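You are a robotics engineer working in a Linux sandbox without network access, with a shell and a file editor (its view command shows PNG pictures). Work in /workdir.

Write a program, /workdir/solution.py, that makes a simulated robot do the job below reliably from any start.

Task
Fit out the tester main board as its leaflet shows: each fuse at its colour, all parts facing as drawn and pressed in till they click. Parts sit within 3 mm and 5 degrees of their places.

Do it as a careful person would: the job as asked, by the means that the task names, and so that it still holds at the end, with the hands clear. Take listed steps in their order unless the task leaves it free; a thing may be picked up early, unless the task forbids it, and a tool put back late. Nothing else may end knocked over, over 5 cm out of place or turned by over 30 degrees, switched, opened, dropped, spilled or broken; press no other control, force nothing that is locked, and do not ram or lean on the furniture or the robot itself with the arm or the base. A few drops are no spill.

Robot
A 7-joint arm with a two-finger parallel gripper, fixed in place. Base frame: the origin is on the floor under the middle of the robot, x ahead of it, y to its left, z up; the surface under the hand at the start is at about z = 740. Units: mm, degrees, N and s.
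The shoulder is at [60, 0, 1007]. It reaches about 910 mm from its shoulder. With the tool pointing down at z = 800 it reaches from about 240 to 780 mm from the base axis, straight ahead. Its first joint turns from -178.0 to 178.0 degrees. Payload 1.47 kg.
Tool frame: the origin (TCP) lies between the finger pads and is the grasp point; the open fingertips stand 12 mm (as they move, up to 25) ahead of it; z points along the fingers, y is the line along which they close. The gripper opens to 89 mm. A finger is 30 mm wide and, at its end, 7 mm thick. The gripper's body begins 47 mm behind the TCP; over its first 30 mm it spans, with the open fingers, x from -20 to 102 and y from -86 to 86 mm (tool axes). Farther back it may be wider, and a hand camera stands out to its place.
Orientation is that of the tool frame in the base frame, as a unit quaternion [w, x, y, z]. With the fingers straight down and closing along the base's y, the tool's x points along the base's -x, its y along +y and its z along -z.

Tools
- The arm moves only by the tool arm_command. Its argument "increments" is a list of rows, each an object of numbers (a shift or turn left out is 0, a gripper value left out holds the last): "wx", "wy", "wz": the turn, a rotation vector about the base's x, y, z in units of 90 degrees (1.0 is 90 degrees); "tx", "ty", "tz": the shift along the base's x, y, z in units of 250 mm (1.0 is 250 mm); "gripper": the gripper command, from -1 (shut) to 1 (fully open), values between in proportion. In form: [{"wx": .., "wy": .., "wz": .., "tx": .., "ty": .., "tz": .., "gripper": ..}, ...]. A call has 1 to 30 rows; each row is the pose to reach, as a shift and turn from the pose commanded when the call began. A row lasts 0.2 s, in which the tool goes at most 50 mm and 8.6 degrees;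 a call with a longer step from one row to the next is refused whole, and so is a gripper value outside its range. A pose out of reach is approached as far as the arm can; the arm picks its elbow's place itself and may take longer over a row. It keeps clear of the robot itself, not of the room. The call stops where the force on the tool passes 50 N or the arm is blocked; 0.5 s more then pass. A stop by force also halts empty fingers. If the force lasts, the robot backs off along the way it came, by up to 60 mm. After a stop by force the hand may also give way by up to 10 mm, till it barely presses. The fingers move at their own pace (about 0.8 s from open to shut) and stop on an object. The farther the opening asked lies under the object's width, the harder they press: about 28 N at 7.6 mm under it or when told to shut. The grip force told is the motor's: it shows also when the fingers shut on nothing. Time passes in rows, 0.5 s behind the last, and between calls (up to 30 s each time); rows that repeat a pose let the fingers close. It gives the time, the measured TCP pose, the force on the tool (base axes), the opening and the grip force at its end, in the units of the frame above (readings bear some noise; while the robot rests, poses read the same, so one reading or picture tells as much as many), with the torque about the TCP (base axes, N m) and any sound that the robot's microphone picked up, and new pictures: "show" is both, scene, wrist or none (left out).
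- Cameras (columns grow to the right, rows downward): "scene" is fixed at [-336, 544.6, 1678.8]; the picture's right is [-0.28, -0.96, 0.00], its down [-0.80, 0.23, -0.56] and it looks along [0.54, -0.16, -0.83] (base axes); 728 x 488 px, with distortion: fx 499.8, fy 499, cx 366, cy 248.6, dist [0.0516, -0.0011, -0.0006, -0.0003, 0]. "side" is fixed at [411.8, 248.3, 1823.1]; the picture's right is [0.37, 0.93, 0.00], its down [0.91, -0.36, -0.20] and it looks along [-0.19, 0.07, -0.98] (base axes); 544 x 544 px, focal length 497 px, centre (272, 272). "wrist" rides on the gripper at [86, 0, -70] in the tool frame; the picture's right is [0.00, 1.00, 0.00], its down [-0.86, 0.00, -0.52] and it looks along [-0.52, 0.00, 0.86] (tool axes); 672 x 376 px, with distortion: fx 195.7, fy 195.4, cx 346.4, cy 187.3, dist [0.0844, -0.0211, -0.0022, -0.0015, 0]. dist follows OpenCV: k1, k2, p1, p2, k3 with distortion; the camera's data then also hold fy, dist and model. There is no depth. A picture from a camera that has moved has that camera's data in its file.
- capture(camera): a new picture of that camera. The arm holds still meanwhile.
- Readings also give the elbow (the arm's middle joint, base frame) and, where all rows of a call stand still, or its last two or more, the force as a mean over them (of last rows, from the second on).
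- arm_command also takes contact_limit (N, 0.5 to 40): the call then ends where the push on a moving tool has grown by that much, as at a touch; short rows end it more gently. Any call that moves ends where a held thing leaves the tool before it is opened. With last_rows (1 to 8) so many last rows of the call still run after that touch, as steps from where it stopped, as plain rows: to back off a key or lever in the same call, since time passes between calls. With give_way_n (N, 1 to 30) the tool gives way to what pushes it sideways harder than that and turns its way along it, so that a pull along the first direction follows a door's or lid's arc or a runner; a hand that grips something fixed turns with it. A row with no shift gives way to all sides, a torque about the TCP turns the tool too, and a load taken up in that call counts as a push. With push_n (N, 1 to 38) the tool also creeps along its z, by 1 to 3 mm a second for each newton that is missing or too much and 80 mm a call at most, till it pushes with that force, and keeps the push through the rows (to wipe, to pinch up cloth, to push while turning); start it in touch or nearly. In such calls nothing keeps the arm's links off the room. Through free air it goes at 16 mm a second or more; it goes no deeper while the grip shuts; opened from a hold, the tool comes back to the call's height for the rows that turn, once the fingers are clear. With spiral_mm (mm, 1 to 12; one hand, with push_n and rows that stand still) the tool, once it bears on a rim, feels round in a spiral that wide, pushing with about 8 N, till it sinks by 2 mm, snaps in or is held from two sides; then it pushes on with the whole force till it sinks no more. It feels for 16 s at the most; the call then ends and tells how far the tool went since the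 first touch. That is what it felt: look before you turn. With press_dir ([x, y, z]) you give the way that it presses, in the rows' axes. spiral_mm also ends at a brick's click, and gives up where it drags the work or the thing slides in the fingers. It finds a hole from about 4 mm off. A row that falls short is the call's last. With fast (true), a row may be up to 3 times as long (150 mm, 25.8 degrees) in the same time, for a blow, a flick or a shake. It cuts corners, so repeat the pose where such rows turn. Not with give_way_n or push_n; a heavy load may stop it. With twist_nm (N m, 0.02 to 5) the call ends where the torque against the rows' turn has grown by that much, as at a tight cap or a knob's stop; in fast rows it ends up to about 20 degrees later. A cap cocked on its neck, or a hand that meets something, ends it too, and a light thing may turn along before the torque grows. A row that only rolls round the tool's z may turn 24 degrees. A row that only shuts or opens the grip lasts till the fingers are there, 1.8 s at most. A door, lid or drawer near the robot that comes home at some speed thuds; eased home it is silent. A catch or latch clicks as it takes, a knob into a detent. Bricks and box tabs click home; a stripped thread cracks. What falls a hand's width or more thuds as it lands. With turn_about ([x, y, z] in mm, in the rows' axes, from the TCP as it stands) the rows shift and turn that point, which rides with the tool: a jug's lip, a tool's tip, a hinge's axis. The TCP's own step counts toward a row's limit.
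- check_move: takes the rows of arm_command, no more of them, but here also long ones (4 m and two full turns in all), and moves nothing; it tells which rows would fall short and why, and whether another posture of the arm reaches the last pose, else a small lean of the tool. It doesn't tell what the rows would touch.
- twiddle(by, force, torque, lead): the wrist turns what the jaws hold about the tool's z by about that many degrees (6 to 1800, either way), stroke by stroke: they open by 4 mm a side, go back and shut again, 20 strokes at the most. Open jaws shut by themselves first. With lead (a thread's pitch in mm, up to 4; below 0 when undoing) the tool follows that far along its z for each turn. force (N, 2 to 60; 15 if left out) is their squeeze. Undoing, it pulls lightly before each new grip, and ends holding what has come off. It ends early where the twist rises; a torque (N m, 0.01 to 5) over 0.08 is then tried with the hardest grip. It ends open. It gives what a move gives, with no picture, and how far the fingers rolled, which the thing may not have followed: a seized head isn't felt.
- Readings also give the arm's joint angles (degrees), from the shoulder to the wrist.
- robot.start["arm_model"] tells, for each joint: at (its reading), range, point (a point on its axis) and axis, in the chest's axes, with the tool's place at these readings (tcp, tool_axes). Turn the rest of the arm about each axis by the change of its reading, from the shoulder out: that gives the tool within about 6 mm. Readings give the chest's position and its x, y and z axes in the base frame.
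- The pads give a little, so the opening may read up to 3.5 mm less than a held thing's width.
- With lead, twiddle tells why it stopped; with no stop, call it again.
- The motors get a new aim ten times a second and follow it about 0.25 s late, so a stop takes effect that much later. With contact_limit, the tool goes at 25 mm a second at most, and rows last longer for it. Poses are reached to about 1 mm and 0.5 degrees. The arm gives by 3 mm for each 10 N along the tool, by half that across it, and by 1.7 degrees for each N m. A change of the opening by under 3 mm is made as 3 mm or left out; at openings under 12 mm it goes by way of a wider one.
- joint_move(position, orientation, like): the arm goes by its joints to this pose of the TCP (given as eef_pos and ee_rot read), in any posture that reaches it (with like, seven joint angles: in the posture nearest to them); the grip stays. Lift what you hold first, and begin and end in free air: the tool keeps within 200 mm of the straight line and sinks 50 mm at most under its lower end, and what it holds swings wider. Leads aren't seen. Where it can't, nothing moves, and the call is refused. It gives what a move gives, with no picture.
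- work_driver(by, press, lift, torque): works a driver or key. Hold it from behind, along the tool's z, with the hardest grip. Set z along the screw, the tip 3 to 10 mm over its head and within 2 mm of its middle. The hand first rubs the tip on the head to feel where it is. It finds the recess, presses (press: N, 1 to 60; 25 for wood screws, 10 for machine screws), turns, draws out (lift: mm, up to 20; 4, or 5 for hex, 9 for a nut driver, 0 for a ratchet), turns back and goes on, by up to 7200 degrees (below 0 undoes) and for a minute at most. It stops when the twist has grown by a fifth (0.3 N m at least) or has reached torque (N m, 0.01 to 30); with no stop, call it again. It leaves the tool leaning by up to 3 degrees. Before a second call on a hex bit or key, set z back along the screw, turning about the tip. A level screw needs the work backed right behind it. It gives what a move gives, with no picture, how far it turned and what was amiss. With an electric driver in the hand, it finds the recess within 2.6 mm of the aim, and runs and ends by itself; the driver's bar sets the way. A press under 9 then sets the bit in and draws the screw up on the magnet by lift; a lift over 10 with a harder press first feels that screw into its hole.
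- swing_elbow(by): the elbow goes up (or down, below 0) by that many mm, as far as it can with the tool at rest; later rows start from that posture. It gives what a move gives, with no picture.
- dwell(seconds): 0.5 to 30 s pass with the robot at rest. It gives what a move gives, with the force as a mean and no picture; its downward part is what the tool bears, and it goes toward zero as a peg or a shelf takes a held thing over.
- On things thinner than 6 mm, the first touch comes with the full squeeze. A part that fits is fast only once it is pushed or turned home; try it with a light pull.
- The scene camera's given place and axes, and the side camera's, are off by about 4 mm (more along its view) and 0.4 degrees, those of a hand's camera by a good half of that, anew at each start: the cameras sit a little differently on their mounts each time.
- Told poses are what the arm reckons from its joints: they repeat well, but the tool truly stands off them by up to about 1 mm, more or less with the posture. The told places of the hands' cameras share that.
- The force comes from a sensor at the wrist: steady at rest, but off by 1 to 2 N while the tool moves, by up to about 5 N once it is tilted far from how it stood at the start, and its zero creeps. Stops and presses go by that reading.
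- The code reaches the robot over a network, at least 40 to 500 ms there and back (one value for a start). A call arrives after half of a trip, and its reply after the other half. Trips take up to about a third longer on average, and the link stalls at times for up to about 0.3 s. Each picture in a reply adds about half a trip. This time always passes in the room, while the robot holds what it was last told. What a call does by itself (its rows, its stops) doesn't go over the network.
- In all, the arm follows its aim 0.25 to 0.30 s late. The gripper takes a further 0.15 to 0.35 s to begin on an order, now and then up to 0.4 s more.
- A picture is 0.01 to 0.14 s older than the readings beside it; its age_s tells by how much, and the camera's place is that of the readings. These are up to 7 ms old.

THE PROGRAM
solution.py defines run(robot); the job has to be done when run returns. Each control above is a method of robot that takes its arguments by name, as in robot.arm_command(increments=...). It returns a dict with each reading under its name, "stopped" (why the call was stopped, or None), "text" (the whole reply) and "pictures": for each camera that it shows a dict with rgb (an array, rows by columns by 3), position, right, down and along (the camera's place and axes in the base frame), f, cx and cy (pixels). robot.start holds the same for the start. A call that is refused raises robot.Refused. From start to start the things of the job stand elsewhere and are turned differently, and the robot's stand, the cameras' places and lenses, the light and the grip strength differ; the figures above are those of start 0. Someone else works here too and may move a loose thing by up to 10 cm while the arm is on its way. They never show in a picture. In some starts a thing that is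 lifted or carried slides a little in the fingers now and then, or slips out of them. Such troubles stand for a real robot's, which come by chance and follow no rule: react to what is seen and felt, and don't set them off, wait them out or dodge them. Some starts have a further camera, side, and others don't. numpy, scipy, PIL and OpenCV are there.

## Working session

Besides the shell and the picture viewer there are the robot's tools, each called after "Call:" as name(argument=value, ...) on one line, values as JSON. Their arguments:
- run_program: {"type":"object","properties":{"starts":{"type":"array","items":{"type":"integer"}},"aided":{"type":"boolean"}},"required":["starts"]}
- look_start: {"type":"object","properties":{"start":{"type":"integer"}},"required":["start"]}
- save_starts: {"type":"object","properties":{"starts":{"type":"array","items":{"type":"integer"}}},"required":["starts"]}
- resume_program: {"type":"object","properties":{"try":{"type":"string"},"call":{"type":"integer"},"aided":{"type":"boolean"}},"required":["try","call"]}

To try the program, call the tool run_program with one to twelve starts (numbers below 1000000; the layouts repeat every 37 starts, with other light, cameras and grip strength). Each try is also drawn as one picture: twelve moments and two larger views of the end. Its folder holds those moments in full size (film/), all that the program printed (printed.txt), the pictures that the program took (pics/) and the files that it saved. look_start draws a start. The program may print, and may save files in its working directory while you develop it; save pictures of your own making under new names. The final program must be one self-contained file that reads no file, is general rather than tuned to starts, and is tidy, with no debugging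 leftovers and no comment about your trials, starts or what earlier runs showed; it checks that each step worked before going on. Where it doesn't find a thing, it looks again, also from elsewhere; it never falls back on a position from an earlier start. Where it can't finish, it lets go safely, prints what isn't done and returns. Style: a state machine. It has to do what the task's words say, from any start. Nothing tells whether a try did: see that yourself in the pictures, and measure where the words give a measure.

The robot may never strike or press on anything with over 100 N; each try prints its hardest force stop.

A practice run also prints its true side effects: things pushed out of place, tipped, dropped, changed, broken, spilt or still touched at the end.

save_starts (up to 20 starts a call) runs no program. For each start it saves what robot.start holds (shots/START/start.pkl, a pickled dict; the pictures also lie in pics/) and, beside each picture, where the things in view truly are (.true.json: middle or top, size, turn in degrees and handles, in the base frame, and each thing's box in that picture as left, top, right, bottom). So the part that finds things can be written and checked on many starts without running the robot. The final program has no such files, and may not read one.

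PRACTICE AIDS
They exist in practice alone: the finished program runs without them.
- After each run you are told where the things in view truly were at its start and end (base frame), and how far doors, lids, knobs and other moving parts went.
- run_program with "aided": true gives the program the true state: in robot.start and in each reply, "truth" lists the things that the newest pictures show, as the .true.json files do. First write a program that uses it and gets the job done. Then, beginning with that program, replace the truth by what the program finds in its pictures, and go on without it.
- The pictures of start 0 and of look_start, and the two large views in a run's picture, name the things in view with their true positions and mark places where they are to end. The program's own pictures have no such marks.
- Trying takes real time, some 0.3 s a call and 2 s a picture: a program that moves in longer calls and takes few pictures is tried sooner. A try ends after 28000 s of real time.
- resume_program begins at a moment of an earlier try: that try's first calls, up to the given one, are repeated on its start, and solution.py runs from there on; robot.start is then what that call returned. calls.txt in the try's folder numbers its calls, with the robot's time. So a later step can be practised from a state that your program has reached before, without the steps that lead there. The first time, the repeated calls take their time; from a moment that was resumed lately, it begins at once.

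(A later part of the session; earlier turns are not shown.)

```bash
cd /workdir; cat src/50_plan.py; cat src/22_models.py
```

```text
# ---------------------------------------------------------------- planning

GRASP = np.dtype([("pose", float, (4, 4)), ("attitude", int), ("span", int), ("width", float),
                  ("hold", float), ("opening", int), ("score", float)])


@lru_cache(None)
def grasps_of(shape):
    """Ways to hold a shape by two opposite sides.

    Each has the tool's pose in the shape's frame, a number for its attitude, the shape's greatest
    span between the fingers, the width gripped, and the side of a square as large as the contact.
    """
    found = []
    for axis in range(3):
        cells = grid(*[[0] if a == axis else np.arange(shape.bounds[0, a] + 0.4, shape.bounds[1, a], 1.5) for a in range(3)])
        inside = np.delete((cells[:, None] > shape.low - 0.4) & (cells[:, None] < shape.high + 0.4), axis, 2).all(2)
        cells, inside = cells[inside.any(1)], inside[inside.any(1)]
        top, bottom = np.where(inside, shape.high[:, axis], -99).max(1), np.where(inside, shape.low[:, axis], 99).min(1)
        for angle in np.arange(0, 360, 7.5):
            across = np.eye(3)[axis]
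            along = about(across, angle) @ np.roll(across, 1)
            side = np.cross(across, along)
            u, v = cells @ side, cells @ along
            offset, tip = grid(np.arange(-18, 19, 3.0), np.r_[5:16:0.75, 16:31:1.5]).T
            middle, tip = offset + u[cells[:, 2] >= 0].mean(), tip + v.min()
            margin = np.minimum(15.5 - abs(u - middle[:, None]), tip[:, None] - v)
            high, low = np.where(margin > -1.5, top, -99).max(1), np.where(margin > -1.5, bottom, 99).min(1)
            snug = np.exp(np.minimum((top - bottom) - (high - low)[:, None], 0) / 2)
            hold = 1.5 * np.sqrt((snug * np.clip(margin / 1.5 + 0.2, 0, 1) * (cells[:, 2] >= 0)).sum(1))
            places = (np.outer(middle, side) + np.outer(tip - finger_tip(np.clip(high - low, 0, 88)), along)
                      + np.outer(high + low, across) / 2)
            for sign in (1, -1):
                rows = np.zeros(len(hold), GRASP)
                rows["pose"] = pose(np.transpose([sign * side, sign * across, along]), places)
                rows["attitude"], rows["span"], rows["width"], rows["hold"] = len(found), round(shape.size[axis]), high - low, hold
                rows["score"] = 5 * np.minimum(hold / 18, 1) ** 0.5 - abs(offset) / 25 - (tip - v.min()) / 60 - (0, 0.7, 2)[axis]
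                found.append(rows[hold > 4.5])
    return np.concatenate(found)


def room(relief, tools, spans, openings):
    """A score for the room that the hand has at each pose; minus infinity where it does not fit."""
    scores = np.full(len(tools), -np.inf)
    upright = (tools[:, 2, 2] < -0.34) & (abs(tools[:, 2, 1]) < 0.75)
    for width, opening in set(zip(spans[upright], openings[upright])):
        fingers, body = finger_points(width, opening), body_points(opening)
        each = np.flatnonzero(upright & (spans == width) & (openings == opening))
        tight = relief.gap(tools[each], fingers, Relief.TIGHT)
        slanted = np.flatnonzero(abs(tools[each, 2, 1]) > 0.08)
        for back in (8, 16, 25):
            on_the_way = relief.gap(backed(tools[each[slanted]], back), fingers, Relief.TIGHT)
            tight[slanted] = np.minimum(tight[slanted], on_the_way)
        each, tight = each[tight > 0], tight[tight > 0]
        clearance = relief.gap(tools[each], body, Relief.ROOMY)
        each, tight, clearance = (values[clearance > 4] for values in (each, tight, clearance))
        scores[each] = (np.minimum(tight, 2.5) / 6 + np.minimum(clearance, 16) / 12
                        + 1.5 * (relief.gap(tools[each], fingers, Relief.SNUG) > 0)
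                        + 0.5 * (relief.gap(tools[each], fingers, Relief.ROOMY) > 0)
                        - 3.5 * (1.1 + tools[each, 2, 2]) ** 2 - 4 * tools[each, 2, 1] ** 2 - 3.7)
    return scores


def best_of_each(groups, scores, count):
    """The numbers of the best member of each group, the best first."""
    order = np.argsort(-scores)[:np.isfinite(scores).sum()]
    return order[np.sort(np.unique(groups[order], return_index=True)[1])][:count]


def resting(shape, down):
    """The pose of a shape on the table over the origin, with one of its directions pointing down."""
    T = pose(swing(np.array(down), -Z)) @ pose(p=-shape.middle)
    return lifted(T, TABLE - shape.lowest(T))


def on_bare_table(T, grasps, play):
    return grasps["score"] + room(Relief([]), T @ grasps["pose"], grasps["span"], grasps["span"] + play)


@lru_cache(None)
def sequels(shape, down, for_seat):
    """The best grasps on a resting shape; to go on to a seat they have to come from near its top."""
    grasps = grasps_of(shape)
    scores = on_bare_table(resting(shape, down), grasps, 14) - 5 * for_seat * grasps["pose"][:, 2, 2]
    return grasps[best_of_each(grasps["attitude"], scores, 4 if for_seat else 16)]


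def touches(part, tools, width):
    """Grasps of a width from poses of the tool in the bench frame."""
    grasps = np.zeros(len(tools), GRASP)
    grasps["pose"], grasps["attitude"] = inv(part.pose) @ tools, np.arange(len(tools))
    grasps["span"] = grasps["width"] = width
    return grasps


class Plan:
    """To take a part with a grasp and bring it to a goal, which is a seat or a place on the table.

    `manner` names the state that deals with the part once the hand is over it.
    """

    def __init__(self, part, grasp, goal, seat, postures, score=0, manner="pick"):
        self.part, self.grasp, self.goal, self.seat, self.score = part, grasp.copy(), goal, seat, score
        (self.pick_posture, self.place_posture), self.manner = postures, manner


class Planner:
    """Finds ways to move one part; one that is in the way has to leave its place."""
    RELEASE, ROCK = 8, 18

    def __init__(self, arm, scene, part, in_the_way=False):
        self.arm, self.scene, self.part, self.shape, self.in_the_way = arm, scene, part, part.shape, in_the_way
        self.relief = arm.relief(scene.bodies(part))
        self.picks, self.postures = np.zeros(0, GRASP), {}

    def handiness(self, tools, spans, openings):
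        """The room for the hand at some poses, less a rough cost of stretching or folding the arm."""
        reach = norm(tools[:, :3, 3] - 250 * tools[:, :3, 2] - self.arm.model.shoulder, axis=1)
        return room(self.relief, tools, spans, openings) - (np.maximum(abs(reach - 470) - 180, 0) / 70) ** 2

    def skewed(self, grasps, skew):
        """Grasps turned about the vertical, which take the part by its edges."""
        grasps["pose"] = inv(self.part.pose) @ nudged(self.part.pose, (0, 0, 0, 0, 0, skew), self.shape.middle) @ grasps["pose"]
        across = inv(grasps["pose"])[:, 1] @ np.c_[self.shape.corners.reshape(-1, 3), np.ones(8 * len(self.shape.low))].T
        grasps["span"], grasps["width"] = np.minimum(4 * np.ceil(abs(across).max(1) / 2), 74), np.nan
        return grasps

    def find_picks(self, skew=0):
        """Lists the grasps by which the part can be lifted from where it lies."""
        grasps = grasps_of(self.shape).copy()
        if self.scene.wedged(self.part):
            return self
        return self.rate(self.skewed(grasps[grasps["hold"] > 7], skew) if skew else grasps)

    def rate(self, grasps, plays=((14, 0), (8, 0.6), (4, 1.6))):
        """Lists those of some grasps that the arm can take, with an opening, a score and a posture for each."""
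        tools, fits = self.part.pose @ grasps["pose"], np.full(len(grasps), -np.inf)
        for play, cost in plays:
            tight = np.flatnonzero(fits < -1.2 - cost)
            score = self.handiness(tools[tight], grasps["span"][tight], grasps["span"][tight] + play) - cost
            better = tight[score > fits[tight]]
            fits[better], grasps["opening"][better] = score[score > fits[tight]], grasps["span"][better] + play
        grasps["score"] += fits
        for failed in self.part.failed_grasps:
            grasps["score"] -= 2 * np.exp(-(angle_between(tools, failed) / 25) ** 2)
        leaders = best_of_each(grasps["attitude"], grasps["score"], 90)
        cost = np.full(grasps["attitude"].max() + 1, np.inf)
        if len(leaders):
            q, strain = self.arm.postures(tools[leaders], self.relief)
            cost[grasps["attitude"][leaders]] = strain.min(1)
            self.postures = dict(zip(grasps["attitude"][leaders], q[np.arange(len(q)), strain.argmin(1)]))
        grasps["score"] -= cost[grasps["attitude"]]
        self.picks = grasps[np.isfinite(grasps["score"])]
        return self

    def holding(self, plan):
        """Leaves only the grasp that the hand has on the part."""
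        self.picks, self.postures = np.array([plan.grasp]), {plan.grasp["attitude"]: plan.pick_posture}
        return self

    def best(self, grasps, goals, scores, groups, seat=None, manner="pick"):
        """The best plan among pairs of a grasp and a goal, once the room and the reach there count."""
        tools = goals @ grasps["pose"]
        scores = scores + self.handiness(tools, grasps["span"], grasps["span"] + self.RELEASE)
        leaders = best_of_each(groups, scores, 36)
        if len(leaders):
            q, strain = self.arm.postures(tools[leaders], self.relief)
            first = np.array([self.postures[attitude] for attitude in grasps["attitude"][leaders]])
            total = scores[leaders, None] - strain - (abs(q - first[:, None]).max(2) / 250) ** 2
            i, j = np.unravel_index(total.argmax(), total.shape)
            if np.isfinite(total[i, j]):
                grasp, goal = grasps[leaders[i]], goals[leaders[i]]
                return Plan(self.part, grasp, goal, seat, (first[i], q[i, j]), total[i, j], manner)

    def insertion(self, seat):
        """A plan that takes the part straight to a seat."""
        firm = self.picks[(self.picks["hold"] > 5.5) & (self.picks["score"] > self.picks["score"].max() - 6)]
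        turns = [np.eye(4), HALF_TURN][:1 + self.part.kind.reversible]
        grasps, flip = np.tile(firm, len(turns)), np.repeat(np.arange(len(turns)), len(firm))
        scores = grasps["score"] + np.minimum(grasps["hold"] - 10, 0) / 4
        return self.best(grasps, (seat @ turns)[flip], scores, 2 * grasps["attitude"] + flip, seat)

    def spots(self):
        """Places on the bare table, well apart, and a score for each."""
        free = cv2.distanceTransform((self.relief.height[0] < TABLE + 1).astype(np.uint8), cv2.DIST_L2, 5)
        places = grid(np.arange(-375, 361, 5), np.arange(-145, 181, 5))
        clear, way = free[tuple((places - Relief.CORNER).astype(int).T)], norm(places - self.part.middle[:2], axis=1)
        reach = norm(places - self.arm.model.shoulder[:2], axis=1)
        brink = np.minimum(places[:, 1] - BENCH.bounds[0, 1], BENCH.bounds[1, 0] - places[:, 0])
        scores = (np.minimum(clear - 40, 0) / 12 + np.minimum(brink - 60, 0) / 25 - way / 700
                  - (np.maximum(abs(reach - 470) - 120, 0) / 120) ** 2 - 3 * (self.in_the_way & (way < 70)))
        scores[(clear < self.shape.size.max() / 2 + 6) | (places[:, 1] > 50) & (abs(places[:, 0]) < 280)] = -np.inf
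        chosen = []
        while len(chosen) < 7 and np.isfinite(scores.max()):
            chosen.append((places[scores.argmax()], scores.max()))
            scores[norm(places - chosen[-1][0], axis=1) < 70] = -np.inf
        return chosen

    def prospects(self, goals, down, for_seat=True):
        """How handy the part is to take up at each of some poses with a direction pointing down."""
        again = sequels(self.shape, down, for_seat)
        tools, spans = (goals[:, None] @ again["pose"]).reshape(-1, 4, 4), np.tile(again["span"], len(goals))
        return self.handiness(tools, spans, spans + (14 if for_seat else 8)).reshape(len(goals), -1).max(1)

    def parking(self, downs, cost=0):
        """A plan that sets the part down, handy to take up again, with one of some directions pointing down."""
        options, spots = [], self.spots()
        for down in map(tuple, downs):
            rest = resting(self.shape, down)
            picks = best_of_each(self.picks["attitude"], on_bare_table(rest, self.picks, self.RELEASE), 8)
            goals = [(pose(about(Z, yaw), (*place, 0)) @ rest, worth) for place, worth in spots for yaw in range(0, 360, 30)]
            if len(picks) and goals:
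                later = self.prospects(np.array([goal for goal, _ in goals]), down)
                later = np.maximum(later - max(later.max(), -3), -5)
                options += [(i, goal, worth + bonus) for i in picks for (goal, worth), bonus in zip(goals, later)]
        if options:
            each, goals, worth = map(np.array, zip(*options))
            lottery = 0.6 * np.random.default_rng(self.part.moves).random(len(each))
            return self.best(self.picks[each], goals, self.picks["score"][each] + worth + lottery - cost, np.arange(len(each)))

    def steady_rests(self):
        """The ways to rest that are square to the part's sides and not too tall to stand."""
        rests = self.shape.rests
        return rests[(abs(rests).max(1) > 0.97) & (abs(rests) @ self.shape.size < 45)]

    def shifting(self, cost=0):
        """A plan that sets the part down elsewhere, as nearly the same way up as it can rest."""
        rests = self.steady_rests()
        likeness = -rests @ self.part.pose[2, :3]
        return self.parking(rests[likeness > likeness.max() - 0.3], cost)

    def turns_left(self, down):
        """How often a part that rests with a direction pointing down has to be set down anew."""
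        return 1.0 * (abs(down[..., 1]) < 0.7) if self.part.kind.reversible else np.round(down[..., 2] + 1)

    def idling(self):
        """The cost of a move that turns the part no nearer to its seat."""
        return 0 if self.in_the_way else 3 + 1.5 * self.part.moves

    def plan(self, seats):
        """The best plan with the listed grasps, counting each further handling against it; None if there is none."""
        if not len(self.picks):
            return self.rocking() if self.scene.wedged(self.part) else None
        plans, now = [], self.turns_left(-self.part.pose[2, :3])
        for plan in filter(None, map(self.insertion, seats)):
            plans.append(plan)
            if plan.score > 1.5:
                return plan
        rests = self.steady_rests()
        turns = self.turns_left(rests) + 0.25 * (abs(rests[:, 0]) > 0.5)
        for left in np.unique(turns):
            cost = 1.5 + 2.5 * (left - np.clip(now - 1, 0, left)) + (left >= now) * self.idling()
            if all(plan.score < self.picks["score"].max() - cost for plan in plans):
                plans += filter(None, [self.parking(rests[turns == left], cost)])
        return best_plan(plans)

    def fetching(self):
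        """The best plan that takes the part askew, to set it down where it is handier."""
        return best_plan(self.find_picks(skew).shifting(6 + self.idling()) for skew in (-40, -20, 20, 40))

    def rocking(self):
        """A plan to hold a wedged fuse by its ends, with the fingertips on the foam and room to rock."""
        T = self.part.pose
        yaws = np.degrees(np.arctan2(T[1, 0], T[0, 0])) + np.array([-90, 90])
        tools = pose(about(Z, yaws) @ DOWNWARD, np.r_[self.part.middle[:2], FOAM_TOP + 2.5 + finger_tip(29)])
        grasps, spans = touches(self.part, tools, 29), np.full(2, 29)
        grasps["score"] = np.minimum(*[room(self.relief, rocked(tools, side * self.ROCK), spans, spans + 4)
                                       for side in (-1, 1)]) / 4
        picks = self.rate(grasps).picks
        return self.best(picks, np.tile(T, (len(picks), 1, 1)), picks["score"], picks["attitude"], manner="loosen")

    def dragging(self):
        """A plan that slides the part over the table, under the shut fingers, to where it is handier."""
        shape, T, middle = self.shape, self.part.pose, self.part.middle
        top = Relief([(shape, T)]).height[(Relief.SNUG, *(middle[:2] - Relief.CORNER).astype(int))]
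        if shape.lowest(T) > TABLE + 2.5:
            return None
        yaws, leans = grid(range(0, 360, 30), (0, -15, 15)).T
        tips = pose(about(Z, yaws) @ about(X, leans) @ DOWNWARD, np.r_[middle[:2], top])
        tools = lifted(tips, 7 * abs(tips[:, 2, 1])) @ pose(p=-finger_tip(0) * Z)
        picks = self.rate(touches(self.part, tools, 0), [(0, 0)]).picks
        changes = grid(*[np.arange(-75, 76, 15)] * 2, [0], [0], [0], (0, -45, 45, -90, 90))
        shares = np.linspace(0, 1, 11)
        paths = nudged(T, changes[:, None] * shares[:, None], shape.middle)
        rubbing = (self.relief.gaps(paths, shape.wire(5)[0], Relief.TIGHT) < -2.5).sum(2)
        ends = apply(paths[:, -1], shape.middle[None])[:, 0]
        free = (rubbing <= rubbing[:, :1] * (shares < 0.45)).all(1) & (ends[:, 0] < 365) & (ends[:, 1] > -150)
        if not len(picks) or not free.any():
            return None
        goals = paths[free, -1]
        worth = self.prospects(goals, tuple(-T[2, :3]), False) - abs(changes[free]).sum(1) / 120 - 4 - self.idling()
        each, best = grid(range(len(picks)), np.argsort(-worth)[:10]).T.astype(int)
        halfway = room(self.relief, paths[free, 5][best] @ picks["pose"][each], picks["span"][each], picks["span"][each])
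        scores = picks["score"][each] + worth[best] + halfway / 4
        return self.best(picks[each], goals[best], scores, np.arange(len(each)), manner="drag")

    def slide_out(self):
        """The least level shift that takes the held part from under anything that overhangs it."""
        shifts = grid(*[np.arange(-12, 13, 2)] * 2, [1.5])
        moves = pose(p=shifts)
        free = self.relief.gap(moves @ self.part.pose, self.shape.wire(5)[0], Relief.TIGHT) > -3
        free &= self.relief.gap(moves @ self.arm.tool, finger_points(*[round(self.arm.width)] * 2), Relief.TIGHT) > -1
        if free.any() and self.shape.lowest(self.part.pose) < TABLE + 3:
            return shifts[free][norm(shifts[free], axis=1).argmin(), :2]
        return np.zeros(2)

    def sidesteps(self):
        """Small level shifts of the held part, those into the most open space first."""
        shifts = 5 * np.array([X, -X, Y, -Y])
        gaps = self.relief.gaps(pose(p=2 * shifts + 4 * Z) @ self.part.pose, self.shape.wire(5)[0], Relief.SNUG)
        return shifts[np.argsort((gaps < 0).sum(1)), :2]


def best_plan(plans):
    return max(filter(None, plans), key=lambda plan: plan.score, default=None)

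# ---------------------------------------------------------------- the bench and its parts

TABLE, FOAM_TOP = -14.0, 6.0
HALF_TURN, DOWNWARD = pose(about(Z, 180)), np.diag([-1, 1, -1])
COLUMNS = (-108, -52, 4, 60)
MODULE_ROW, RELAY_ROW, FUSE_ROW, TERMINAL_ROW, LABEL_ROW = 58, 19, -20, -58.2, -36.8
MODULE_SEAT, RELAY_SEAT, FUSE_SEAT, TERMINAL_SEAT = 8.5, 10.75, 14.7, 10.7
CONTROLLER_SEAT = (113, 8.6, 8.6)
FUSE_COLOURS = ("green", "red", "yellow", "orange")


def socket(paint, x, y, size, top, slots):
    """A socket with dark slots, which are given as (x, y, width, depth) from its middle."""
    return [box(paint, span(x, size[0]), span(y, size[1]), (0, top))] + [
        box("black", span(x + dx, width), span(y + dy, depth), (top, top + 0.05), paint == "white")
        for dx, dy, width, depth in slots]


def board_shape():
    boxes = [box("laminate", span(0, 279), span(0, 167.4), (-1.6, 0)),
             box("metal", span(0, 284), span(0, 174), (TABLE, -10), False),
             box("metal", span(0, 322), span(0, 20), (TABLE, -10), False)]
    for x, colour in zip(COLUMNS, FUSE_COLOURS):
        boxes += socket("black", x, MODULE_ROW, (30, 24), MODULE_SEAT, [])
        boxes += socket("white", x, RELAY_ROW, (30.4, 24.4), RELAY_SEAT, [(0, -6, 20, 2), (0, 6, 12, 2)])
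        boxes += socket("black", x, FUSE_ROW, (32, 12), FUSE_SEAT, [])
        boxes += socket("green", x, TERMINAL_ROW - 0.8, (33, 12.4), TERMINAL_SEAT - 0.7, [(0, 0, 28, 7)])
        boxes += [box("white", span(x, 34.8), span(LABEL_ROW, 14.8), (0, 0.05)),
                  box(colour, span(x, 32), span(LABEL_ROW, 12), (0, 0.1), False)]
    x, y, top = CONTROLLER_SEAT
    return Shape(*boxes, *socket("black", x, y + 1.2, (26, 48), top, []))


BOARD = board_shape()
BENCH = Shape(box("table", (-900, 400), (-185, 260), (TABLE - 20, TABLE)))
LEAFLET = Shape(box("anything", span(0, 420), (0, 1), (-5, 297)))
LEAFLET_POSE = pose(about(X, -29.8), (0, 109.5, TABLE + 5))
FOAMS = ((Shape(box("pink", span(0, 116), span(0, 239), (TABLE, FOAM_TOP))), (-255, -23.5, 0)),
         (Shape(box("pink", span(0, 116), span(0, 183), (TABLE, FOAM_TOP))), (255, 4.5, 0)))
POCKETS = (  # in each foam, as (x, y, width, depth)
    np.array([(x, *rest) for x in (-32, 32) for rest in ((101.3, 21, 15), (51.4, 21, 15), (8.5, 25, 2), (-28.6, 25, 2))]
             + [(0, -88.6, 20, 40)]),
    np.array([(x, *rest) for x in (-32, 32) for rest in ((73.3, 22, 18), (23.3, 22, 18), (-24.6, 28, 7), (-71.4, 28, 7))]))
FIXTURES = [(BENCH, np.eye(4)), (BOARD, np.eye(4)), (LEAFLET, LEAFLET_POSE)]
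SURROUNDINGS = Shape(box("anything", (-560, 680), (260, 320), (TABLE, 900)),
                     box("anything", (412, 680), (-480, 260), (TABLE, -4)),
                     box("anything", (440, 680), (-480, 5), (TABLE, 35)),
                     box("anything", (-560, -400), (-135, 12), (TABLE, 0)),
                     box("anything", (-560, -460), (50, 260), (TABLE, 90)),
                     box("anything", (-460, -415), (140, 175), (TABLE, -5)))

MODULE = Shape(
    box("purple", span(0, 32), span(0, 23.7), (2.5, 4.1)),
    box("fins", span(0, 29.9), (-11.4, 2.7), (4.1, 7.3), False),
    *[box("fins", span(4.07 * (i - 3.5), 1.5), (-11.5, 2.8), (4.1, 21)) for i in range(8)],
    box("gaps", span(0, 28), (-11, 2.3), (7.3, 20.5), False),
    *[box("black", span(x, 6.2), span(7.3, 6.2), (4.1, 15), False) for x in (-8, 8)],
    *[box("metal", span(x, 5.4), span(7.3, 5.4), (15, 15.1), False) for x in (-8, 8)],
    *[box("black", span(0, width), span(y, 2.5), (0, 2.5), False) for y, width in ((-8, 21), (8, 13))],
    *[box("gold", span(0, width), span(y, 0.6), (-7, 0), False) for y, width in ((-8, 20), (8, 12))])
RELAY = Shape(
    box("blue", span(0, 27.4), span(0, 21.4), (4, 33.5)),
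    box("black", span(0, 27.8), span(0, 21.8), (0, 4)),
    box("lettering", span(0, 21.4), (1.7, 6.8), (33.5, 33.55), False),
    box("lettering", span(0, 21), (-5.2, -1.7), (33.5, 33.55), False),
    *[box("gold", span(x, 4.8), span(y, 1.2), (-8.1, 0))
      for x, y in ((-6.5, -6), (0, -6), (6.5, -6), (-3.25, 6), (3.25, 6))])
TERMINAL = Shape(
    box("green", span(0, 30.6), span(0, 14.4), (0, 19.6)),
    box("green", span(0, 27.2), span(0, 5), (-8.2, 0)),
    *[box("hole", span(7.6 * (i - 1.5), 4.8), (-7.25, -7.2), (6.7, 13.3)) for i in range(4)],
    *[box("screw", span(7.6 * (i - 1.5), 4), span(0.7, 4), (19.6, 19.65), False) for i in range(4)])
CONTROLLER = Shape(
    box("maroon", span(0, 25.5), span(0, 50.8), (2.5, 4.1)),
    box("metal", span(0, 23.7), (-10.2, 25.3), (4.1, 11.7)),
    box("white", span(0, 20), (-4.3, 19.7), (11.7, 11.75)),
    box("metal", span(0, 8.6), (-26, -18.7), (4.1, 6.9)),
    *[box("black", span(x, 2.5), span(0, 40), (0, 2.5), False) for x in (-9, 9)],
    *[box("gold", span(x, 0.6), span(0, length), (-7, 0), False) for x, length in ((-9, 29), (9, 39))])


BLADE_ENDS = grid((-11, -5, 5, 11), [0], [-12.6])


def fuse_shape(colour):
    return Shape(box(colour, span(0, 29), span(0, 6.5), (0, 18.3)),
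                 box(colour, span(0, 29), span(0, 8.6), (18.3, 21.3)),
                 *[box("metal", span(x, 8.2), span(0, 1), (-12.6, 0)) for x in (-8, 8)])


class Kind:
    """A sort of part: its shape, the poses that it is to end in, the least quality of a true fit."""

    def __init__(self, name, shape, seats, believable, reversible=False):
        self.name, self.shape, self.believable, self.reversible = name, shape, believable, reversible
        self.paint, self.seats = shape.paint[0], [pose(p=seat) for seat in seats]

    def turned(self, A, B):
        """The angle between two poses of such a part."""
        return min(angle_between(A, B), angle_between(A @ HALF_TURN, B) if self.reversible else 180)


STEPS = (
    [Kind("load module", MODULE, [(x, MODULE_ROW, MODULE_SEAT) for x in COLUMNS], 1.45)],
    [Kind("relay", RELAY, [(x, RELAY_ROW, RELAY_SEAT) for x in COLUMNS], 2.2)],
    [Kind(f"{colour} fuse", fuse_shape(colour), [(x, FUSE_ROW, FUSE_SEAT)], 2.0, True)
     for x, colour in zip(COLUMNS, FUSE_COLOURS)],
    [Kind("terminal block", TERMINAL, [(x, TERMINAL_ROW, TERMINAL_SEAT) for x in COLUMNS], 2.2)],
    [Kind("controller", CONTROLLER, [CONTROLLER_SEAT], 1.6)])
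KINDS, FUSES = [kind for step in STEPS for kind in step], STEPS[2]
```

```bash
cd /workdir; cat src/34_parts.py; cat src/24_relief.py; cat dev/hook.py dev/ed.py dev/build.py
```

```text
# ---------------------------------------------------------------- finding the parts

FACES = turn([0 * X, 90 * X, -90 * X, 180 * X, 90 * Y, -90 * Y])
QUARTER_TURNS = (about(Z, np.arange(4) * 90)[:, None] @ FACES).reshape(-1, 3, 3)


class Fit:
    """A pose of a shape and how well it explains some pictures.

    `colours` and `edges` tell how well each match; `lead` is its score's lead over other ways to lie.
    """

    def __init__(self, shape, patches, T, moves, reaches=(3, 2, 2)):
        self.pose, self.edges = align_edges(shape, patches, T, moves, reaches)
        (evidence,), (self.area,) = evidence_for(shape, patches, self.pose[None], 1.2)
        self.colours = evidence / (self.area + 50)
        self.score, self.lead = evidence + 2.5 * self.edges * shape.typical_area, 0

    @property
    def quality(self):
        return self.colours + 2.5 * self.edges


def evidence_for(shape, patches, poses, step):
    """The evidence for poses, less a penalty for reaching into the fixtures, and the area shown."""
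    score, area = np.sum([patch.match(shape, poses, step) for patch in patches], axis=0) / len(patches)
    under = TABLE - 1 - shape.lowest(poses)
    inside = -2 - ground().gap(poses, shape.core, Relief.TIGHT)
    return score - 60 * np.maximum(np.maximum(under, inside), 0), area


def improve(shape, patches, poses, moves, step=2.5, rounds=6):
    return climb(lambda tries: evidence_for(shape, patches, tries, step)[0], poses, moves, shape.middle, rounds)


def distinct(poses, scores, count, angle):
    """The best poses that differ from one another."""
    chosen = []
    for i in np.argsort(-scores)[:600]:
        if len(chosen) < count and np.all((angle_between(poses[chosen], poses[i]) > angle)
                                          | (norm(poses[chosen, :3, 3] - poses[i, :3, 3], axis=1) > 9)):
            chosen.append(i)
    return poses[chosen]


def at_rest(shape, T):
    """The nearest pose in which the shape rests on a level top, and the moves that keep it so."""
    downs = shape.rests @ T[:3, :3].T
    T = nudged(T, np.r_[0, 0, 0, rotvec(swing(downs[downs[:, 2].argmin()], -Z))], shape.middle)
    gap = shape.lowest(T) - TABLE
    return (lifted(T, -gap), SLIDE) if gap < 5 else (T, LEVEL)


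def judge(kind, patches, poses, trust=0):
    """The best fit near some poses: as they are, turned back to front, or laid to rest.

    Fits that face as the first pose does have their score raised by `trust`.
    """
    shape, first = kind.shape, poses[0]
    if not kind.reversible:
        poses = np.concatenate([poses, poses @ HALF_TURN])
    poses = distinct(*improve(shape, patches, poses, 1.3 * FREE), 4, 15)
    fits = [Fit(shape, patches, T, FREE) for T in poses]
    for T, moves in [at_rest(shape, fit.pose) for fit in fits]:
        fits.append(Fit(shape, patches, improve(shape, patches, T[None], moves)[0][0], moves))
        fits[-1].score *= 1.03
    for fit in fits:
        fit.score += trust * (kind.turned(fit.pose, first) < 60)
    best = max(fits, key=lambda fit: fit.score)
    best.lead = best.score - max([0] + [fit.score for fit in fits if kind.turned(fit.pose, best.pose) > 30])
    return best


def search(kind, patches, point):
    """The best fit of a kind of part near a point, however it may lie; None if nothing comes close."""
    shape, rng = kind.shape, np.random.default_rng(1)
    body = shape.corners[0].mean(0)
    level = (about(Z, np.arange(0, 360, 12))[:, None] @ FACES).reshape(-1, 3, 3)
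    R = np.concatenate([np.tile(level, (6, 1, 1)), Rotation.random(2000, random_state=1).as_matrix()])
    poses = pose(R, point + rng.normal(size=(len(R), 3)) * 3.5 - R @ body)
    poses = distinct(poses, evidence_for(shape, patches[:4], poses, 4.5)[0], 40, 25)
    poses, scores = improve(shape, patches[:4], poses, 4 * FREE, 4.5, 7)
    if scores.max() < 200:
        return None
    rolled = poses[scores.argmax()] @ pose(QUARTER_TURNS, shape.middle - QUARTER_TURNS @ shape.middle)
    poses = np.concatenate([distinct(poses, scores, 8, 25), rolled])
    return judge(kind, patches, distinct(*improve(shape, patches, poses, 2.5 * FREE, 3.5), 4, 25))


def fit_in_hand(kind, view, bodies, expected, tool):
    """The fit of a held part where it is expected, unless it is clearly back to front or has slid.

    One view tells little along its line of sight, so the part is not moved that way without need.
    """
    shape, (x, y, z) = kind.shape, tool[:3, :3].T
    middle = apply(expected, shape.middle[None])[0]
    patches = [view.patch(middle, 42, 2).against(bodies)]
    across = np.c_[[np.cross(y, unit(middle - view.eye)), 0.2 * y], np.zeros((2, 3))]
    along_pads = np.c_[[x, 0.2 * y, z, 0 * y], np.outer((0, 0, 0, 3), y)]
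    still, reversed_fit = (Fit(shape, patches, T, across) for T in (expected, expected @ HALF_TURN))
    seeds = distinct(*improve(shape, patches, np.array([expected] * 4), 3 * along_pads, 2.5, 8), 2, 8)
    rivals = [Fit(shape, patches, T, along_pads) for T in seeds] + [reversed_fit]
    return max([still] + [fit for fit in rivals if fit.score > still.score + (0.3 if fit is reversed_fit else 0.7) * shape.typical_area], key=lambda fit: fit.score)


class Part:
    """A part on the bench: where it lies, the views taken since it got there, its seat once it is in."""

    def __init__(self, kind, fit, views):
        self.kind, self.shape, self.fit, self.pose, self.views = kind, kind.shape, fit, fit.pose, list(views)
        self.seat, self.moves, self.failed_grasps, self.examined, self.pressed = None, 0, [], False, False

    @property
    def doubtful(self):
        return not self.examined and (self.fit.lead < 250 or self.fit.quality < 1.3 * self.kind.believable)

    @property
    def middle(self):
        return apply(self.pose, self.shape.middle[None])[0]


class Scene:
    """What is known to stand on the bench."""

    def __init__(self):
        self.foams, self.parts, self.gone = [(shape, pose(p=place)) for shape, place in FOAMS], [], []

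    def bodies(self, *without):
        return FIXTURES + self.foams + [(part.shape, part.pose) for part in self.parts if part not in without]

    def loose(self):
        return [part for part in self.parts if part.seat is None]

    def free_seats(self, kind):
        return [seat for seat in kind.seats if not any(part.seat is seat for part in self.parts)]

    def open_seats(self, part):
        """The free seats for a part on which no other part lies."""
        others = Relief([(other.shape, other.pose) for other in self.loose() if other is not part])
        return [seat for seat in self.free_seats(part.kind) if others.gap(seat, part.shape.skin(4.5)[0], Relief.SNUG) > 0]

    def missing(self, kind):
        return len(kind.seats) - sum(part.kind is kind for part in self.parts)

    def wedged(self, part):
        """Whether a part is a fuse that sticks in a foam with a blade beside the foam's pockets."""
        for (shape, T), pockets in zip(self.foams, POCKETS):
            ends = apply(inv(T) @ part.pose, BLADE_ENDS)
            in_foam = ((ends > shape.bounds[0]) & (ends < shape.bounds[1] + Z)).all(1)
            in_pocket = (abs(ends[:, None, :2] - pockets[:, :2]) < pockets[:, 2:] / 2 + 2.5).all(2).any(1)
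            if part.kind in FUSES and part.pose[2, 2] > 0.85 and (in_foam & ~in_pocket).sum() > 1:
                return True
        return False

    def seat_under(self, part):
        """The free seat in which a part stands, if any."""
        for seat in self.free_seats(part.kind):
            if norm((part.pose - seat)[:3, 3] * (2, 2, 1)) < 6.5 and part.kind.turned(part.pose, seat) < 12:
                return seat

    def drop(self, part):
        """Forgets where a part is."""
        self.parts.remove(part)
        self.gone.append(part)

    def recall(self, part):
        """Gives a part that has been found anew the history of the nearest one of its kind that was lost."""
        lost = [old for old in self.gone if old.kind is part.kind]
        if lost:
            old = min(lost, key=lambda old: norm(old.middle - part.middle))
            part.moves, part.failed_grasps, part.pressed = old.moves, old.failed_grasps, old.pressed
            self.gone.remove(old)

    def patches(self, views, point, without=None):
        """Cut-outs round a point from the nearest views that show it, each from another side."""
        chosen = []
        for view in nearest_views(views, point, 12):
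            if len(chosen) < 6 and all(unit(view.eye - point) @ unit(other.eye - point) < 0.99 for other in chosen):
                chosen.append(view)
        return [view.patch(point, 42, 1.5).against(self.bodies(without)) for view in chosen]

    def refit(self, part):
        patches = self.patches(part.views, part.middle, part)
        if patches:
            part.fit = judge(part.kind, patches, part.pose[None], 300 * (part.moves > 0))
            part.pose = part.fit.pose

    def votes(self, views, points, paints):
        """How far the views agree that each point has each paint, where nothing known has it."""
        total, count = np.zeros((len(points), len(paints))), np.ones((len(points), 1))
        for view in views:
            spot, shown = view.spots(points)
            if shown.any():
                depth, gain = view.evidence(self.bodies(), paints)
                gain = cv2.GaussianBlur(np.maximum(gain, 0), (0, 0), 2).reshape(gain.shape)
                shown &= view.local(points)[:, 2] < depth[spot]
                weight = (shown * (200 / norm(points - view.eye, axis=1)) ** 2)[:, None]
                total, count = total + weight * np.sqrt(gain[spot] / 3), count + weight
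        return total / count

    def wanted(self, kind):
        """Whether parts of a kind are missing, not counting those that fit badly."""
        sure = [part for part in self.parts if part.kind is kind and part.fit.quality > 1.4 * kind.believable]
        return self.missing(kind) > 0 or len(sure) < len(kind.seats)

    def discover(self, views, low=(-400, -195), high=(405, 215)):
        """Adds the missing parts that the views show between two corners of the bench."""
        kinds, known = [kind for kind in KINDS if self.missing(kind) > 0], len(self.parts)
        paints = sorted({kind.paint for kind in KINDS})
        points = grid(np.arange(low[0], high[0], 5), np.arange(low[1], high[1], 5), np.arange(TABLE + 4, 46, 5))
        votes, searches = self.votes(views, points, paints), 0
        surroundings = Relief([(SURROUNDINGS, np.eye(4))])
        while searches < 50:
            votes[:, [not any(self.wanted(kind) for kind in kinds if kind.paint == paint) for paint in paints]] = 0
            i, j = np.unravel_index(votes.argmax(), votes.shape)
            if votes[i, j] < 0.27:
                break
            likely = [kind for kind in kinds if votes[i, paints.index(kind.paint)] > 0.6 * votes[i, j]]
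            votes[norm(points - points[i], axis=1) < 16, j] = 0
            patches = self.patches(views, points[i])
            if not patches or np.median([patch.central(paints[j]) for patch in patches]) < 0.5:
                continue
            searches += 1
            fits = [(search(kind, patches, points[i]), kind) for kind in likely]
            fit, kind = max(fits, key=lambda found: found[0].score if found[0] else 0)
            if fit and fit.quality > kind.believable:
                part = Part(kind, fit, views)
                if surroundings.gap(pose(p=part.middle * (1, 1, 0)), TABLE * Z[None], Relief.TIGHT) >= 0:
                    self.parts.append(part)
                near = abs(apply(inv(fit.pose), points) - kind.shape.middle) - kind.shape.size / 2
                votes[near.max(1) < 4] = 0
                votes[near.max(1) < 14, j] *= 0.6
        for part in self.parts[known:]:
            self.refit(part)
        for part in sorted(self.parts[known:], key=lambda part: part.fit.quality):
            if self.missing(part.kind) < 0 or part.fit.quality < part.kind.believable:
                self.parts.remove(part)
        for part in self.parts[known:]:
            self.recall(part)

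    def start_over(self, views):
        """Finds the foams anew, and all loose parts but those that show where they were put."""
        self.foams = [(shape, slide_to_fit(views, shape, T, 14)) for shape, T in self.foams]
        for part in self.loose():
            if not (part.moves and self.shows(part, views)):
                self.drop(part)
        self.discover(views)

    def revise(self, views, point):
        """Refits or drops the loose things near a point, and finds those that have come there."""
        for i, (shape, T) in enumerate(self.foams):
            if len(views) > 1 and (abs(apply(inv(T), point[None])) < shape.size / 2)[0, :2].all():
                self.foams[i] = shape, slide_to_fit(views, shape, T, 7)
        for part in self.loose():
            if norm((part.middle - point)[:2]) < 60 and len(self.patches(views, part.middle, part)) > 1:
                part.views = views + [view for view in part.views if self.shows(part, views)]
                self.refit(part)
                if part.fit.quality < 1.3 * part.kind.believable:
                    self.drop(part)
        known = len(self.parts)
        self.discover(views, np.maximum(point[:2] - 130, (-400, -195)), np.minimum(point[:2] + 130, (405, 215)))
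        for part in self.parts[known:] + [part for part in self.parts if norm((part.middle - point)[:2]) < 30]:
            part.examined = norm((part.middle - point)[:2]) < 60

    def shows(self, part, views):
        """Whether some views show a part just where it is thought to be."""
        patches = self.patches(views, part.middle, part)
        fit = patches and Fit(part.shape, patches, part.pose, FREE)
        return bool(fit) and fit.quality > 1.2 * part.kind.believable and norm((fit.pose - part.pose)[:3, 3]) < 2

    def confirm(self, part, view):
        """Whether one view shows a part about where it is thought to be; if so, corrects its place."""
        patches = self.patches([view], part.middle, part)
        if not patches:
            return False
        slid = improve(part.shape, patches, part.pose[None], 2 * SLIDE)[0][0]
        fits = [Fit(part.shape, patches, T, SLIDE) for T in (part.pose, slid)]
        fit = fits[int(fits[1].score > 1.1 * fits[0].score)]
        if fit.quality > part.kind.believable:
            part.pose, part.views = fit.pose, part.views + [view]
        return fit.quality > part.kind.believable

    def put(self, part, T):
        """Notes that a part has been moved; it then comes first in the list."""
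        part.pose, part.views, part.failed_grasps, part.examined, part.pressed = T, [], [], True, False
        self.parts.insert(0, self.parts.pop(self.parts.index(part)))

    def in_seat(self, part, views):
        """Whether some views show a part right down in its seat and facing as it should."""
        patches = self.patches(views, part.middle, part)
        if not patches:
            return True
        fit, *rivals = (Fit(part.shape, patches, T, FREE) for T in (part.pose, part.pose @ HALF_TURN, lifted(part.pose, 4)))
        best = max([fit] + [rival for rival in rivals if rival.score > 1.1 * fit.score], key=lambda fit: fit.score)
        return (best.quality > 0.6 * part.kind.believable and norm((best.pose - part.seat)[:3, 3]) < 2.6
                and part.kind.turned(best.pose, part.seat) < 8)


# ---------------------------------------------------------------- free space

class Relief:
    """Height maps of bodies, one for each of MARGINS by which the bodies are widened."""
    MARGINS, CORNER, SIZE = (1, 3, 6, 14), np.array([-560, -480]), np.array([1240, 800])
    TIGHT, SNUG, ROOMY, WIDE = range(4)

    def __init__(self, bodies):
        self.height = np.full((len(self.MARGINS), *self.SIZE), TABLE, np.float32)
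        for shape, T in bodies:
            window, height = self.tile(shape, T.tobytes())
            np.maximum(self.height[window], height, out=self.height[window])

    @classmethod
    @lru_cache(64)
    def tile(cls, shape, packed_pose):
        T = np.frombuffer(packed_pose).reshape(4, 4)
        corners = apply(T, shape.corners)[..., :2] - cls.CORNER
        first, last = (np.clip(ends, 0, cls.SIZE).astype(int) for ends in (corners.min(1) - 2, corners.max(1) + 2))
        start, stop = np.maximum(first.min(0) - 15, 0), np.minimum(last.max(0) + 15, cls.SIZE)
        height = np.full(stop - start, TABLE, np.float32)
        for low, high, a, b in zip(shape.low, shape.high, first, last):
            above = grid(np.arange(a[0], b[0]), np.arange(a[1], b[1]), [1000]) + [*cls.CORNER, 0]
            top = 1000 - cut(low - [0.3, 0.3, 0], high + [0.3, 0.3, 0], apply(inv(T), above), -T[2, :3])[0]
            window = height[a[0] - start[0]:b[0] - start[0], a[1] - start[1]:b[1] - start[1]]
            np.maximum(window, top.reshape(b - a), out=window)
        discs = [cv2.getStructuringElement(cv2.MORPH_ELLIPSE, (2 * r + 1,) * 2) for r in cls.MARGINS]
        return np.s_[:, start[0]:stop[0], start[1]:stop[1]], np.array([cv2.dilate(height, disc) for disc in discs])

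    def gaps(self, poses, points, level):
        """How far above the map each point is when it rides on each pose."""
        points = np.c_[points, np.ones(len(points))].T.astype(np.float32)
        x, y, z = np.moveaxis(poses[..., :3, :], -2, 0).astype(np.float32) @ points
        i, j = (np.clip(v + np.float32(0.5 - corner), 0, size - 1).astype(np.int32)
                for v, corner, size in zip((x, y), self.CORNER, self.SIZE))
        return z - self.height[level].take(i * self.SIZE[1] + j)

    def gap(self, poses, points, level):
        """The least of the gaps for each pose."""
        batches = np.array_split(poses, len(poses) // 400) if len(poses) > 800 else [poses]
        least = [self.gaps(batch, points, level).min(-1) for batch in batches]
        return np.concatenate(least) if len(least) > 1 else least[0]


@lru_cache(None)
def ground():
    return Relief(FIXTURES)


# ================= DEV HOOK
import pickle as _pk, time as _tm, traceback as _tb
_L=open('log.txt','a',buffering=1); _E=[]; _n=[0]
def _log(*a): print(*[str([float(f'{v:.1f}') if abs(v)<30 else int(round(v)) for v in x.ravel()]).replace(' ','').replace('.0,',',').replace('.0]',']') if isinstance(x,np.ndarray) else (f'{x:.2f}' if isinstance(x,(float,np.floating)) else x) for x in a],file=_L)
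def _dev(A,B): return np.r_[(A-B)[:3,3],rotvec(A[:3,:3]@B[:3,:3].T)]
def _desc(p):
    g=p.grasp; a=p.part.pose@g['pose']; b=p.goal@g['pose']; lean=lambda T:f"{np.degrees(np.arccos(min(1,-T[2,2])))*np.sign(T[2,0]+1e-6):.0f}"
    return f"{p.part.kind.name} {p.part.middle.round().astype(int).tolist()} up{p.part.pose[2,:3].round(1).tolist()} ".replace(', ',',')+f"{'SKEW ' if np.isnan(g['width']) else ''}{'xyz'[abs(g['pose'][:3,1]).argmax()]} h{g['hold']:.0f} +{g['opening']-g['span']} {lean(a)}>{lean(b)} s{p.score:.1f} "+(p.manner.upper()+' ')*(p.manner!='pick')+(f'IN {p.seat[0,3]:.0f}' if p.seat is not None else f"park{p.goal[:2,3].round().astype(int).tolist()} up{p.goal[2,:3].round().astype(int).tolist()}".replace(' ',''))
def _snap(tag,**k):
    j=_J[0]; _E.append(dict(tag=tag,n=_n[0],parts=[(KINDS.index(p.kind),p.pose.copy(),p.seat is not None) for p in j.scene.parts],foams=[T for _,T in j.scene.foams],bench=j.arm.bench,mount=j.arm.mount,gain=j.arm.gain,tool=j.arm.tool,joints=j.arm.joints,width=j.arm.width,
        part=j.scene.parts.index(j.plan.part) if j.plan and j.plan.part in j.scene.parts else None,grasp=j.plan and j.plan.grasp.copy(),goal=j.plan and j.plan.goal,**k)); _pk.dump(_E[-1],_P); _P.flush()
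_P=open('events.pkl','ab'); _J=[]
def _wrap(o,name,after=None,before=None):
    f=getattr(o,name) if not isinstance(o,dict) else o[name]
    def g(*a,**k):
        pre=before(*a,**k) if before else None
        t=_tm.process_time(); r=f(*a,**k)
        if after: after(r,pre,_tm.process_time()-t,*a,**k)
        return r
    g.__name__=name
    o.__setitem__(name,g) if isinstance(o,dict) else setattr(o,name,g)
def _looked(v,pre,t,arm,**k): _n[0]+=1; v.n=_n[0]; _snap('look',camera=v.camera,hidden=k.get('fingers_hidden',True))
_wrap(Arm,'look',_looked); _wrap(Job,'__init__',before=lambda j,r:_J.append(j))
_wrap(Job,'next_plan',lambda p,pre,t,j,due:(_log(f"[{j.arm.reply['time']:.0f}s] PLAN",p and _desc(p),f'cpu{t:.0f}',*( ['q',p.part.fit.quality,'l',int(p.part.fit.lead)] if p and not p.part.moves else [])),_snap('plan')))
def _parts(ps):
    for p in ps: _log('   ',p.kind.name,p.middle,p.pose[2,:3],'q',p.fit.quality,'l',int(p.fit.lead))
_wrap(Scene,'start_over',lambda r,pre,t,s,v:(_log('SURVEY',len(v),'parts',len(s.parts),f'cpu{t:.0f}','missing',[k.name for k in KINDS if s.missing(k)],'mount',_dev(_J[0].arm.mount,np.eye(4))),_snap('survey')))
def _rev(r,pre,t,s,v,pt):
    _log('  EXAMINE',pt,[x.n for x in v],f'cpu{t:.0f}','dropped',[(p.kind.name,p.middle.round().tolist(),round(p.fit.quality,1)) for p in pre if p not in s.parts])
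    for p in s.parts:
        if p not in pre or pre[p] is not p.pose: _log('   ','new' if p not in pre else _dev(p.pose,pre[p]),p.kind.name,p.middle,p.pose[2,:3],'q',p.fit.quality,'l',int(p.fit.lead))
    _snap('revise',point=pt)
_wrap(Scene,'revise',_rev,lambda s,v,pt:{p:p.pose for p in s.parts})
_F=[]; _wrap(Fit,'__init__',lambda r,pre,t,f,*a,**k:(_F.append(f),_F.__delitem__(slice(0,-8))))
_wrap(Scene,'confirm',lambda r,pre,t,s,p,v:_log('  confirm',v.n,r,_dev(p.pose,pre)[[0,1,5]],'q',np.array([f.quality for f in _F[-2:]]),'a',int(_F[-1].area)),lambda s,p,v:p.pose)
def _inh(f,pre,t,kind,v,bodies,exp,moves):
    T=_J[0].arm.tool; _log('  inhand',v.n,_dev(inv(T)@f.pose@pose(p=kind.shape.middle),inv(T)@exp@pose(p=kind.shape.middle)),'c',f.colours,'e',f.edges,'a',int(f.area),'w',_J[0].arm.width,np.array([(x.score-_F[-1].score*0)/kind.shape.typical_area for x in _F])); _snap('inhand',expected=exp,fit=f.pose)
_wrap(globals(),'fit_in_hand',_inh,lambda *a:_F.clear())
def _ease(r,pre,t,a,goal,force,*k):
    if r>1.5 and not (force==3 and 2.5<r<5.5): _log('  ease left',r,(a.tool-goal)[:3,3],'F',np.array(a.reply['contact_force']),(a.reply['stopped'] or '')[:45])
_wrap(Arm,'ease_to',_ease)
def _push(r,pre,t,a,*x):
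    j=_J[0]; ins=j.holding; home=j.offset@j.plan.goal@j.plan.grasp['pose'] if ins else pose(a.tool[:3,:3],j.plan.seat[:3,3]+(j.plan.part.shape.bounds[1,2]+finger_tip(0))*Z)
    if x and x[1]==8 and a.tool[2,3]<x[0] and a.clicks==pre[2]: return
    _log(('  push' if ins else '  PRESS') if x else '  SPIRAL',a.clicks>pre[2],x[1] if x else '','from',(pre[0]-home)[:3,3],'to',_dev(a.tool,home),f"{a.reply['time']-pre[1]:.0f}s",'Fmax',max(_N,key=lambda f:f[2])-x[2] if x and _N else '',(a.reply['stopped'] or '')[17:50])
_N=[]; _wrap(Arm,'nudge',lambda r,pre,t,a,s:_N.append(a.force))
for _m in ('push_down','feel_in'): _wrap(Arm,_m,_push,lambda a,*x:(a.tool,a.reply['time'],a.clicks,_N.clear()))
_wrap(Planner,'slide_out',lambda r,*x:r[:2].any() and _log('  slide',r))
def _cmd(r,pre,t,a,*x,**k):
    s=a.reply['stopped']; h=[l for l in a.reply['text'].split('\n') if l.startswith('heard')]
    if 'push_n' not in k and (h and h!=['heard: snap'] or s and 'as much as was asked' not in s): _log('  !!',s and s[:100],h,a.tool[:3,3],'w',a.width,'F',np.array(a.reply['contact_force']),a.joints.round())
_wrap(Arm,'command',_cmd)
def _sw(r,pre,t,a,g,q):
    if not r or abs(a.joints-q).max()>15 or 'heard' in a.reply['text']: _log('  swing',r,q.round(),a.joints.round(),[l for l in a.reply['text'].split('\n') if l.startswith('heard')])
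_wrap(Arm,'swing_to',_sw)
_wrap(Trouble,'__init__',before=lambda e,m:_log('  TROUBLE',m,_J[0].arm.tool[:3,3],'w',_J[0].arm.width,(_J[0].arm.reply.get('stopped') or '')[:90],_J[0].arm.joints.round()))
def _car(j):
    p=j.plan
    if getattr(j,'_seen',None) is not p and _E[-1]['tag']!='plan' and not any(e['tag']=='plan' for e in _E[-2:]): _log('  replan','BACK' if p is j.way_back else _desc(p))
    if not np.isnan(p.grasp['width']) and abs(j.arm.width-p.grasp['width'])>1.2: _log('  width',j.arm.width,p.grasp['width'])
_wrap(Job,'carry',before=_car)
_wrap(Planner,'sidesteps',lambda r,*x:_Q.__setitem__(0,r))
_wrap(Job,'lift',lambda r,pre,t,j:j.arm.reply['time']-pre>6 and _log('  LIFT',j.arm.reply['time']-pre,_Q[0]),lambda j:j.arm.reply['time'])
_Q=[0]
_wrap(Job,'lift',lambda r,pre,t,j:(abs(j.arm.width-pre)>1.5) and _log('  WIDTH',j.arm.width,pre),lambda j:float(j.plan.grasp['width']))
_wrap(Scene,'in_seat',lambda r,pre,t,s,p,v:_log('  seat',r,p.kind.name,_dev(_F[-3].pose,p.pose),'q',_F[-3].quality,'rev',_F[-2].score/_F[-3].score,'up',_F[-1].score/_F[-3].score,(_F[-1].pose-p.pose)[2,3]))
def _jm(robot):
    f=robot.joint_move
    def g(**k):
        try: return f(**k)
        except robot.Refused as e: _log('  refused',str(e)[:260]); raise
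    robot.joint_move=g
_run=run
def run(robot):
    try: _jm(robot)
    except Exception: pass
    try: _run(robot)
    except Exception: _log(_tb.format_exc()); raise
    finally: _log('END',_J[0].arm.reply['time'],'pictures',_n[0],'cpu',_tm.process_time(),'troubles',_J[0].troubles)
def _restore(robot,run,n,shot=None):
    """a Job in the state of look n of an earlier run"""
    import glob,os
    d=glob.glob(f'/workdir/runs/{run}')[0]; f=open(d+'/events.pkl','rb')
    while True:
        e=_pk.load(f)
        if e['tag']=='look' and e['n']==n: break
    s0=_pk.load(open(d+'/start.pkl' if os.path.exists(d+'/start.pkl') else f"/workdir/shots/{run.split('start')[1]}/start.pkl",'rb'))
    for k in ('arm_model','chest axes','chest position'): robot.start[k]=s0[k]
    j=Job(robot); a=j.arm; a.use_bench(e['bench']); a.mount,a.gain=e['mount'],e['gain']; j.surveys=1
    j.scene.foams=[(S,T) for (S,_),T in zip(FOAMS,e['foams'])]
    for k,T,seated in e['parts']:
        p=Part(KINDS[k],type('F',(),dict(pose=T,quality=4,lead=999,score=9))(),[]); p.examined=True; j.scene.parts.append(p)
        if seated: p.seat=min(p.kind.seats,key=lambda S:norm((S-T)[:3,3]))
    a.look(); j.e=e; j.part=None if e['part'] is None else j.scene.parts[e['part']]
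    return j
_wrap(Job,'__init__',lambda r,pre,t,j,robot:_pk.dump({k:v for k,v in robot.start.items() if k!='pictures'},open('start.pkl','wb')))
def _sh(t,a,ref=np.eye(4)):
    r=a.reply; print(t,_dev(a.tool,ref).round(1),(a.bench[:3,:3].T@r['contact_force']).round(1),a.width,round(r['time']),(r['stopped'] or '')[:50],*[l for l in r['text'].split('\n') if l.startswith('heard')])
import os; os.chdir('/workdir')
def sub(f,a,b,n=1):
    f=f if '/' in f else next('src/'+x for x in os.listdir('src') if x.startswith(f)); s=open(f).read(); assert a in s,(f,a); open(f,'w').write(s.replace(a,b,n))
def block(f,start,end,new):
    f=f if '/' in f else next('src/'+x for x in os.listdir('src') if x.startswith(f)); s=open(f).read(); a=s.index(start); b=s.index(end,a+1) if end else len(s); open(f,'w').write(s[:a]+new+s[b:])
import glob,sys,os
os.chdir('/workdir')
s=''.join(open(f).read() for f in sorted(glob.glob('src/*.py'))).rstrip()+'\n'
open('dev/sol.py','w').write(s)
if '-f' in sys.argv: open('solution.py','w').write(s)
if '-d' in sys.argv: open('solution.py','w').write(s+open('dev/hook.py').read()+(sys.argv[-1] if sys.argv[-1]!='-d' else '')+'\n')
```

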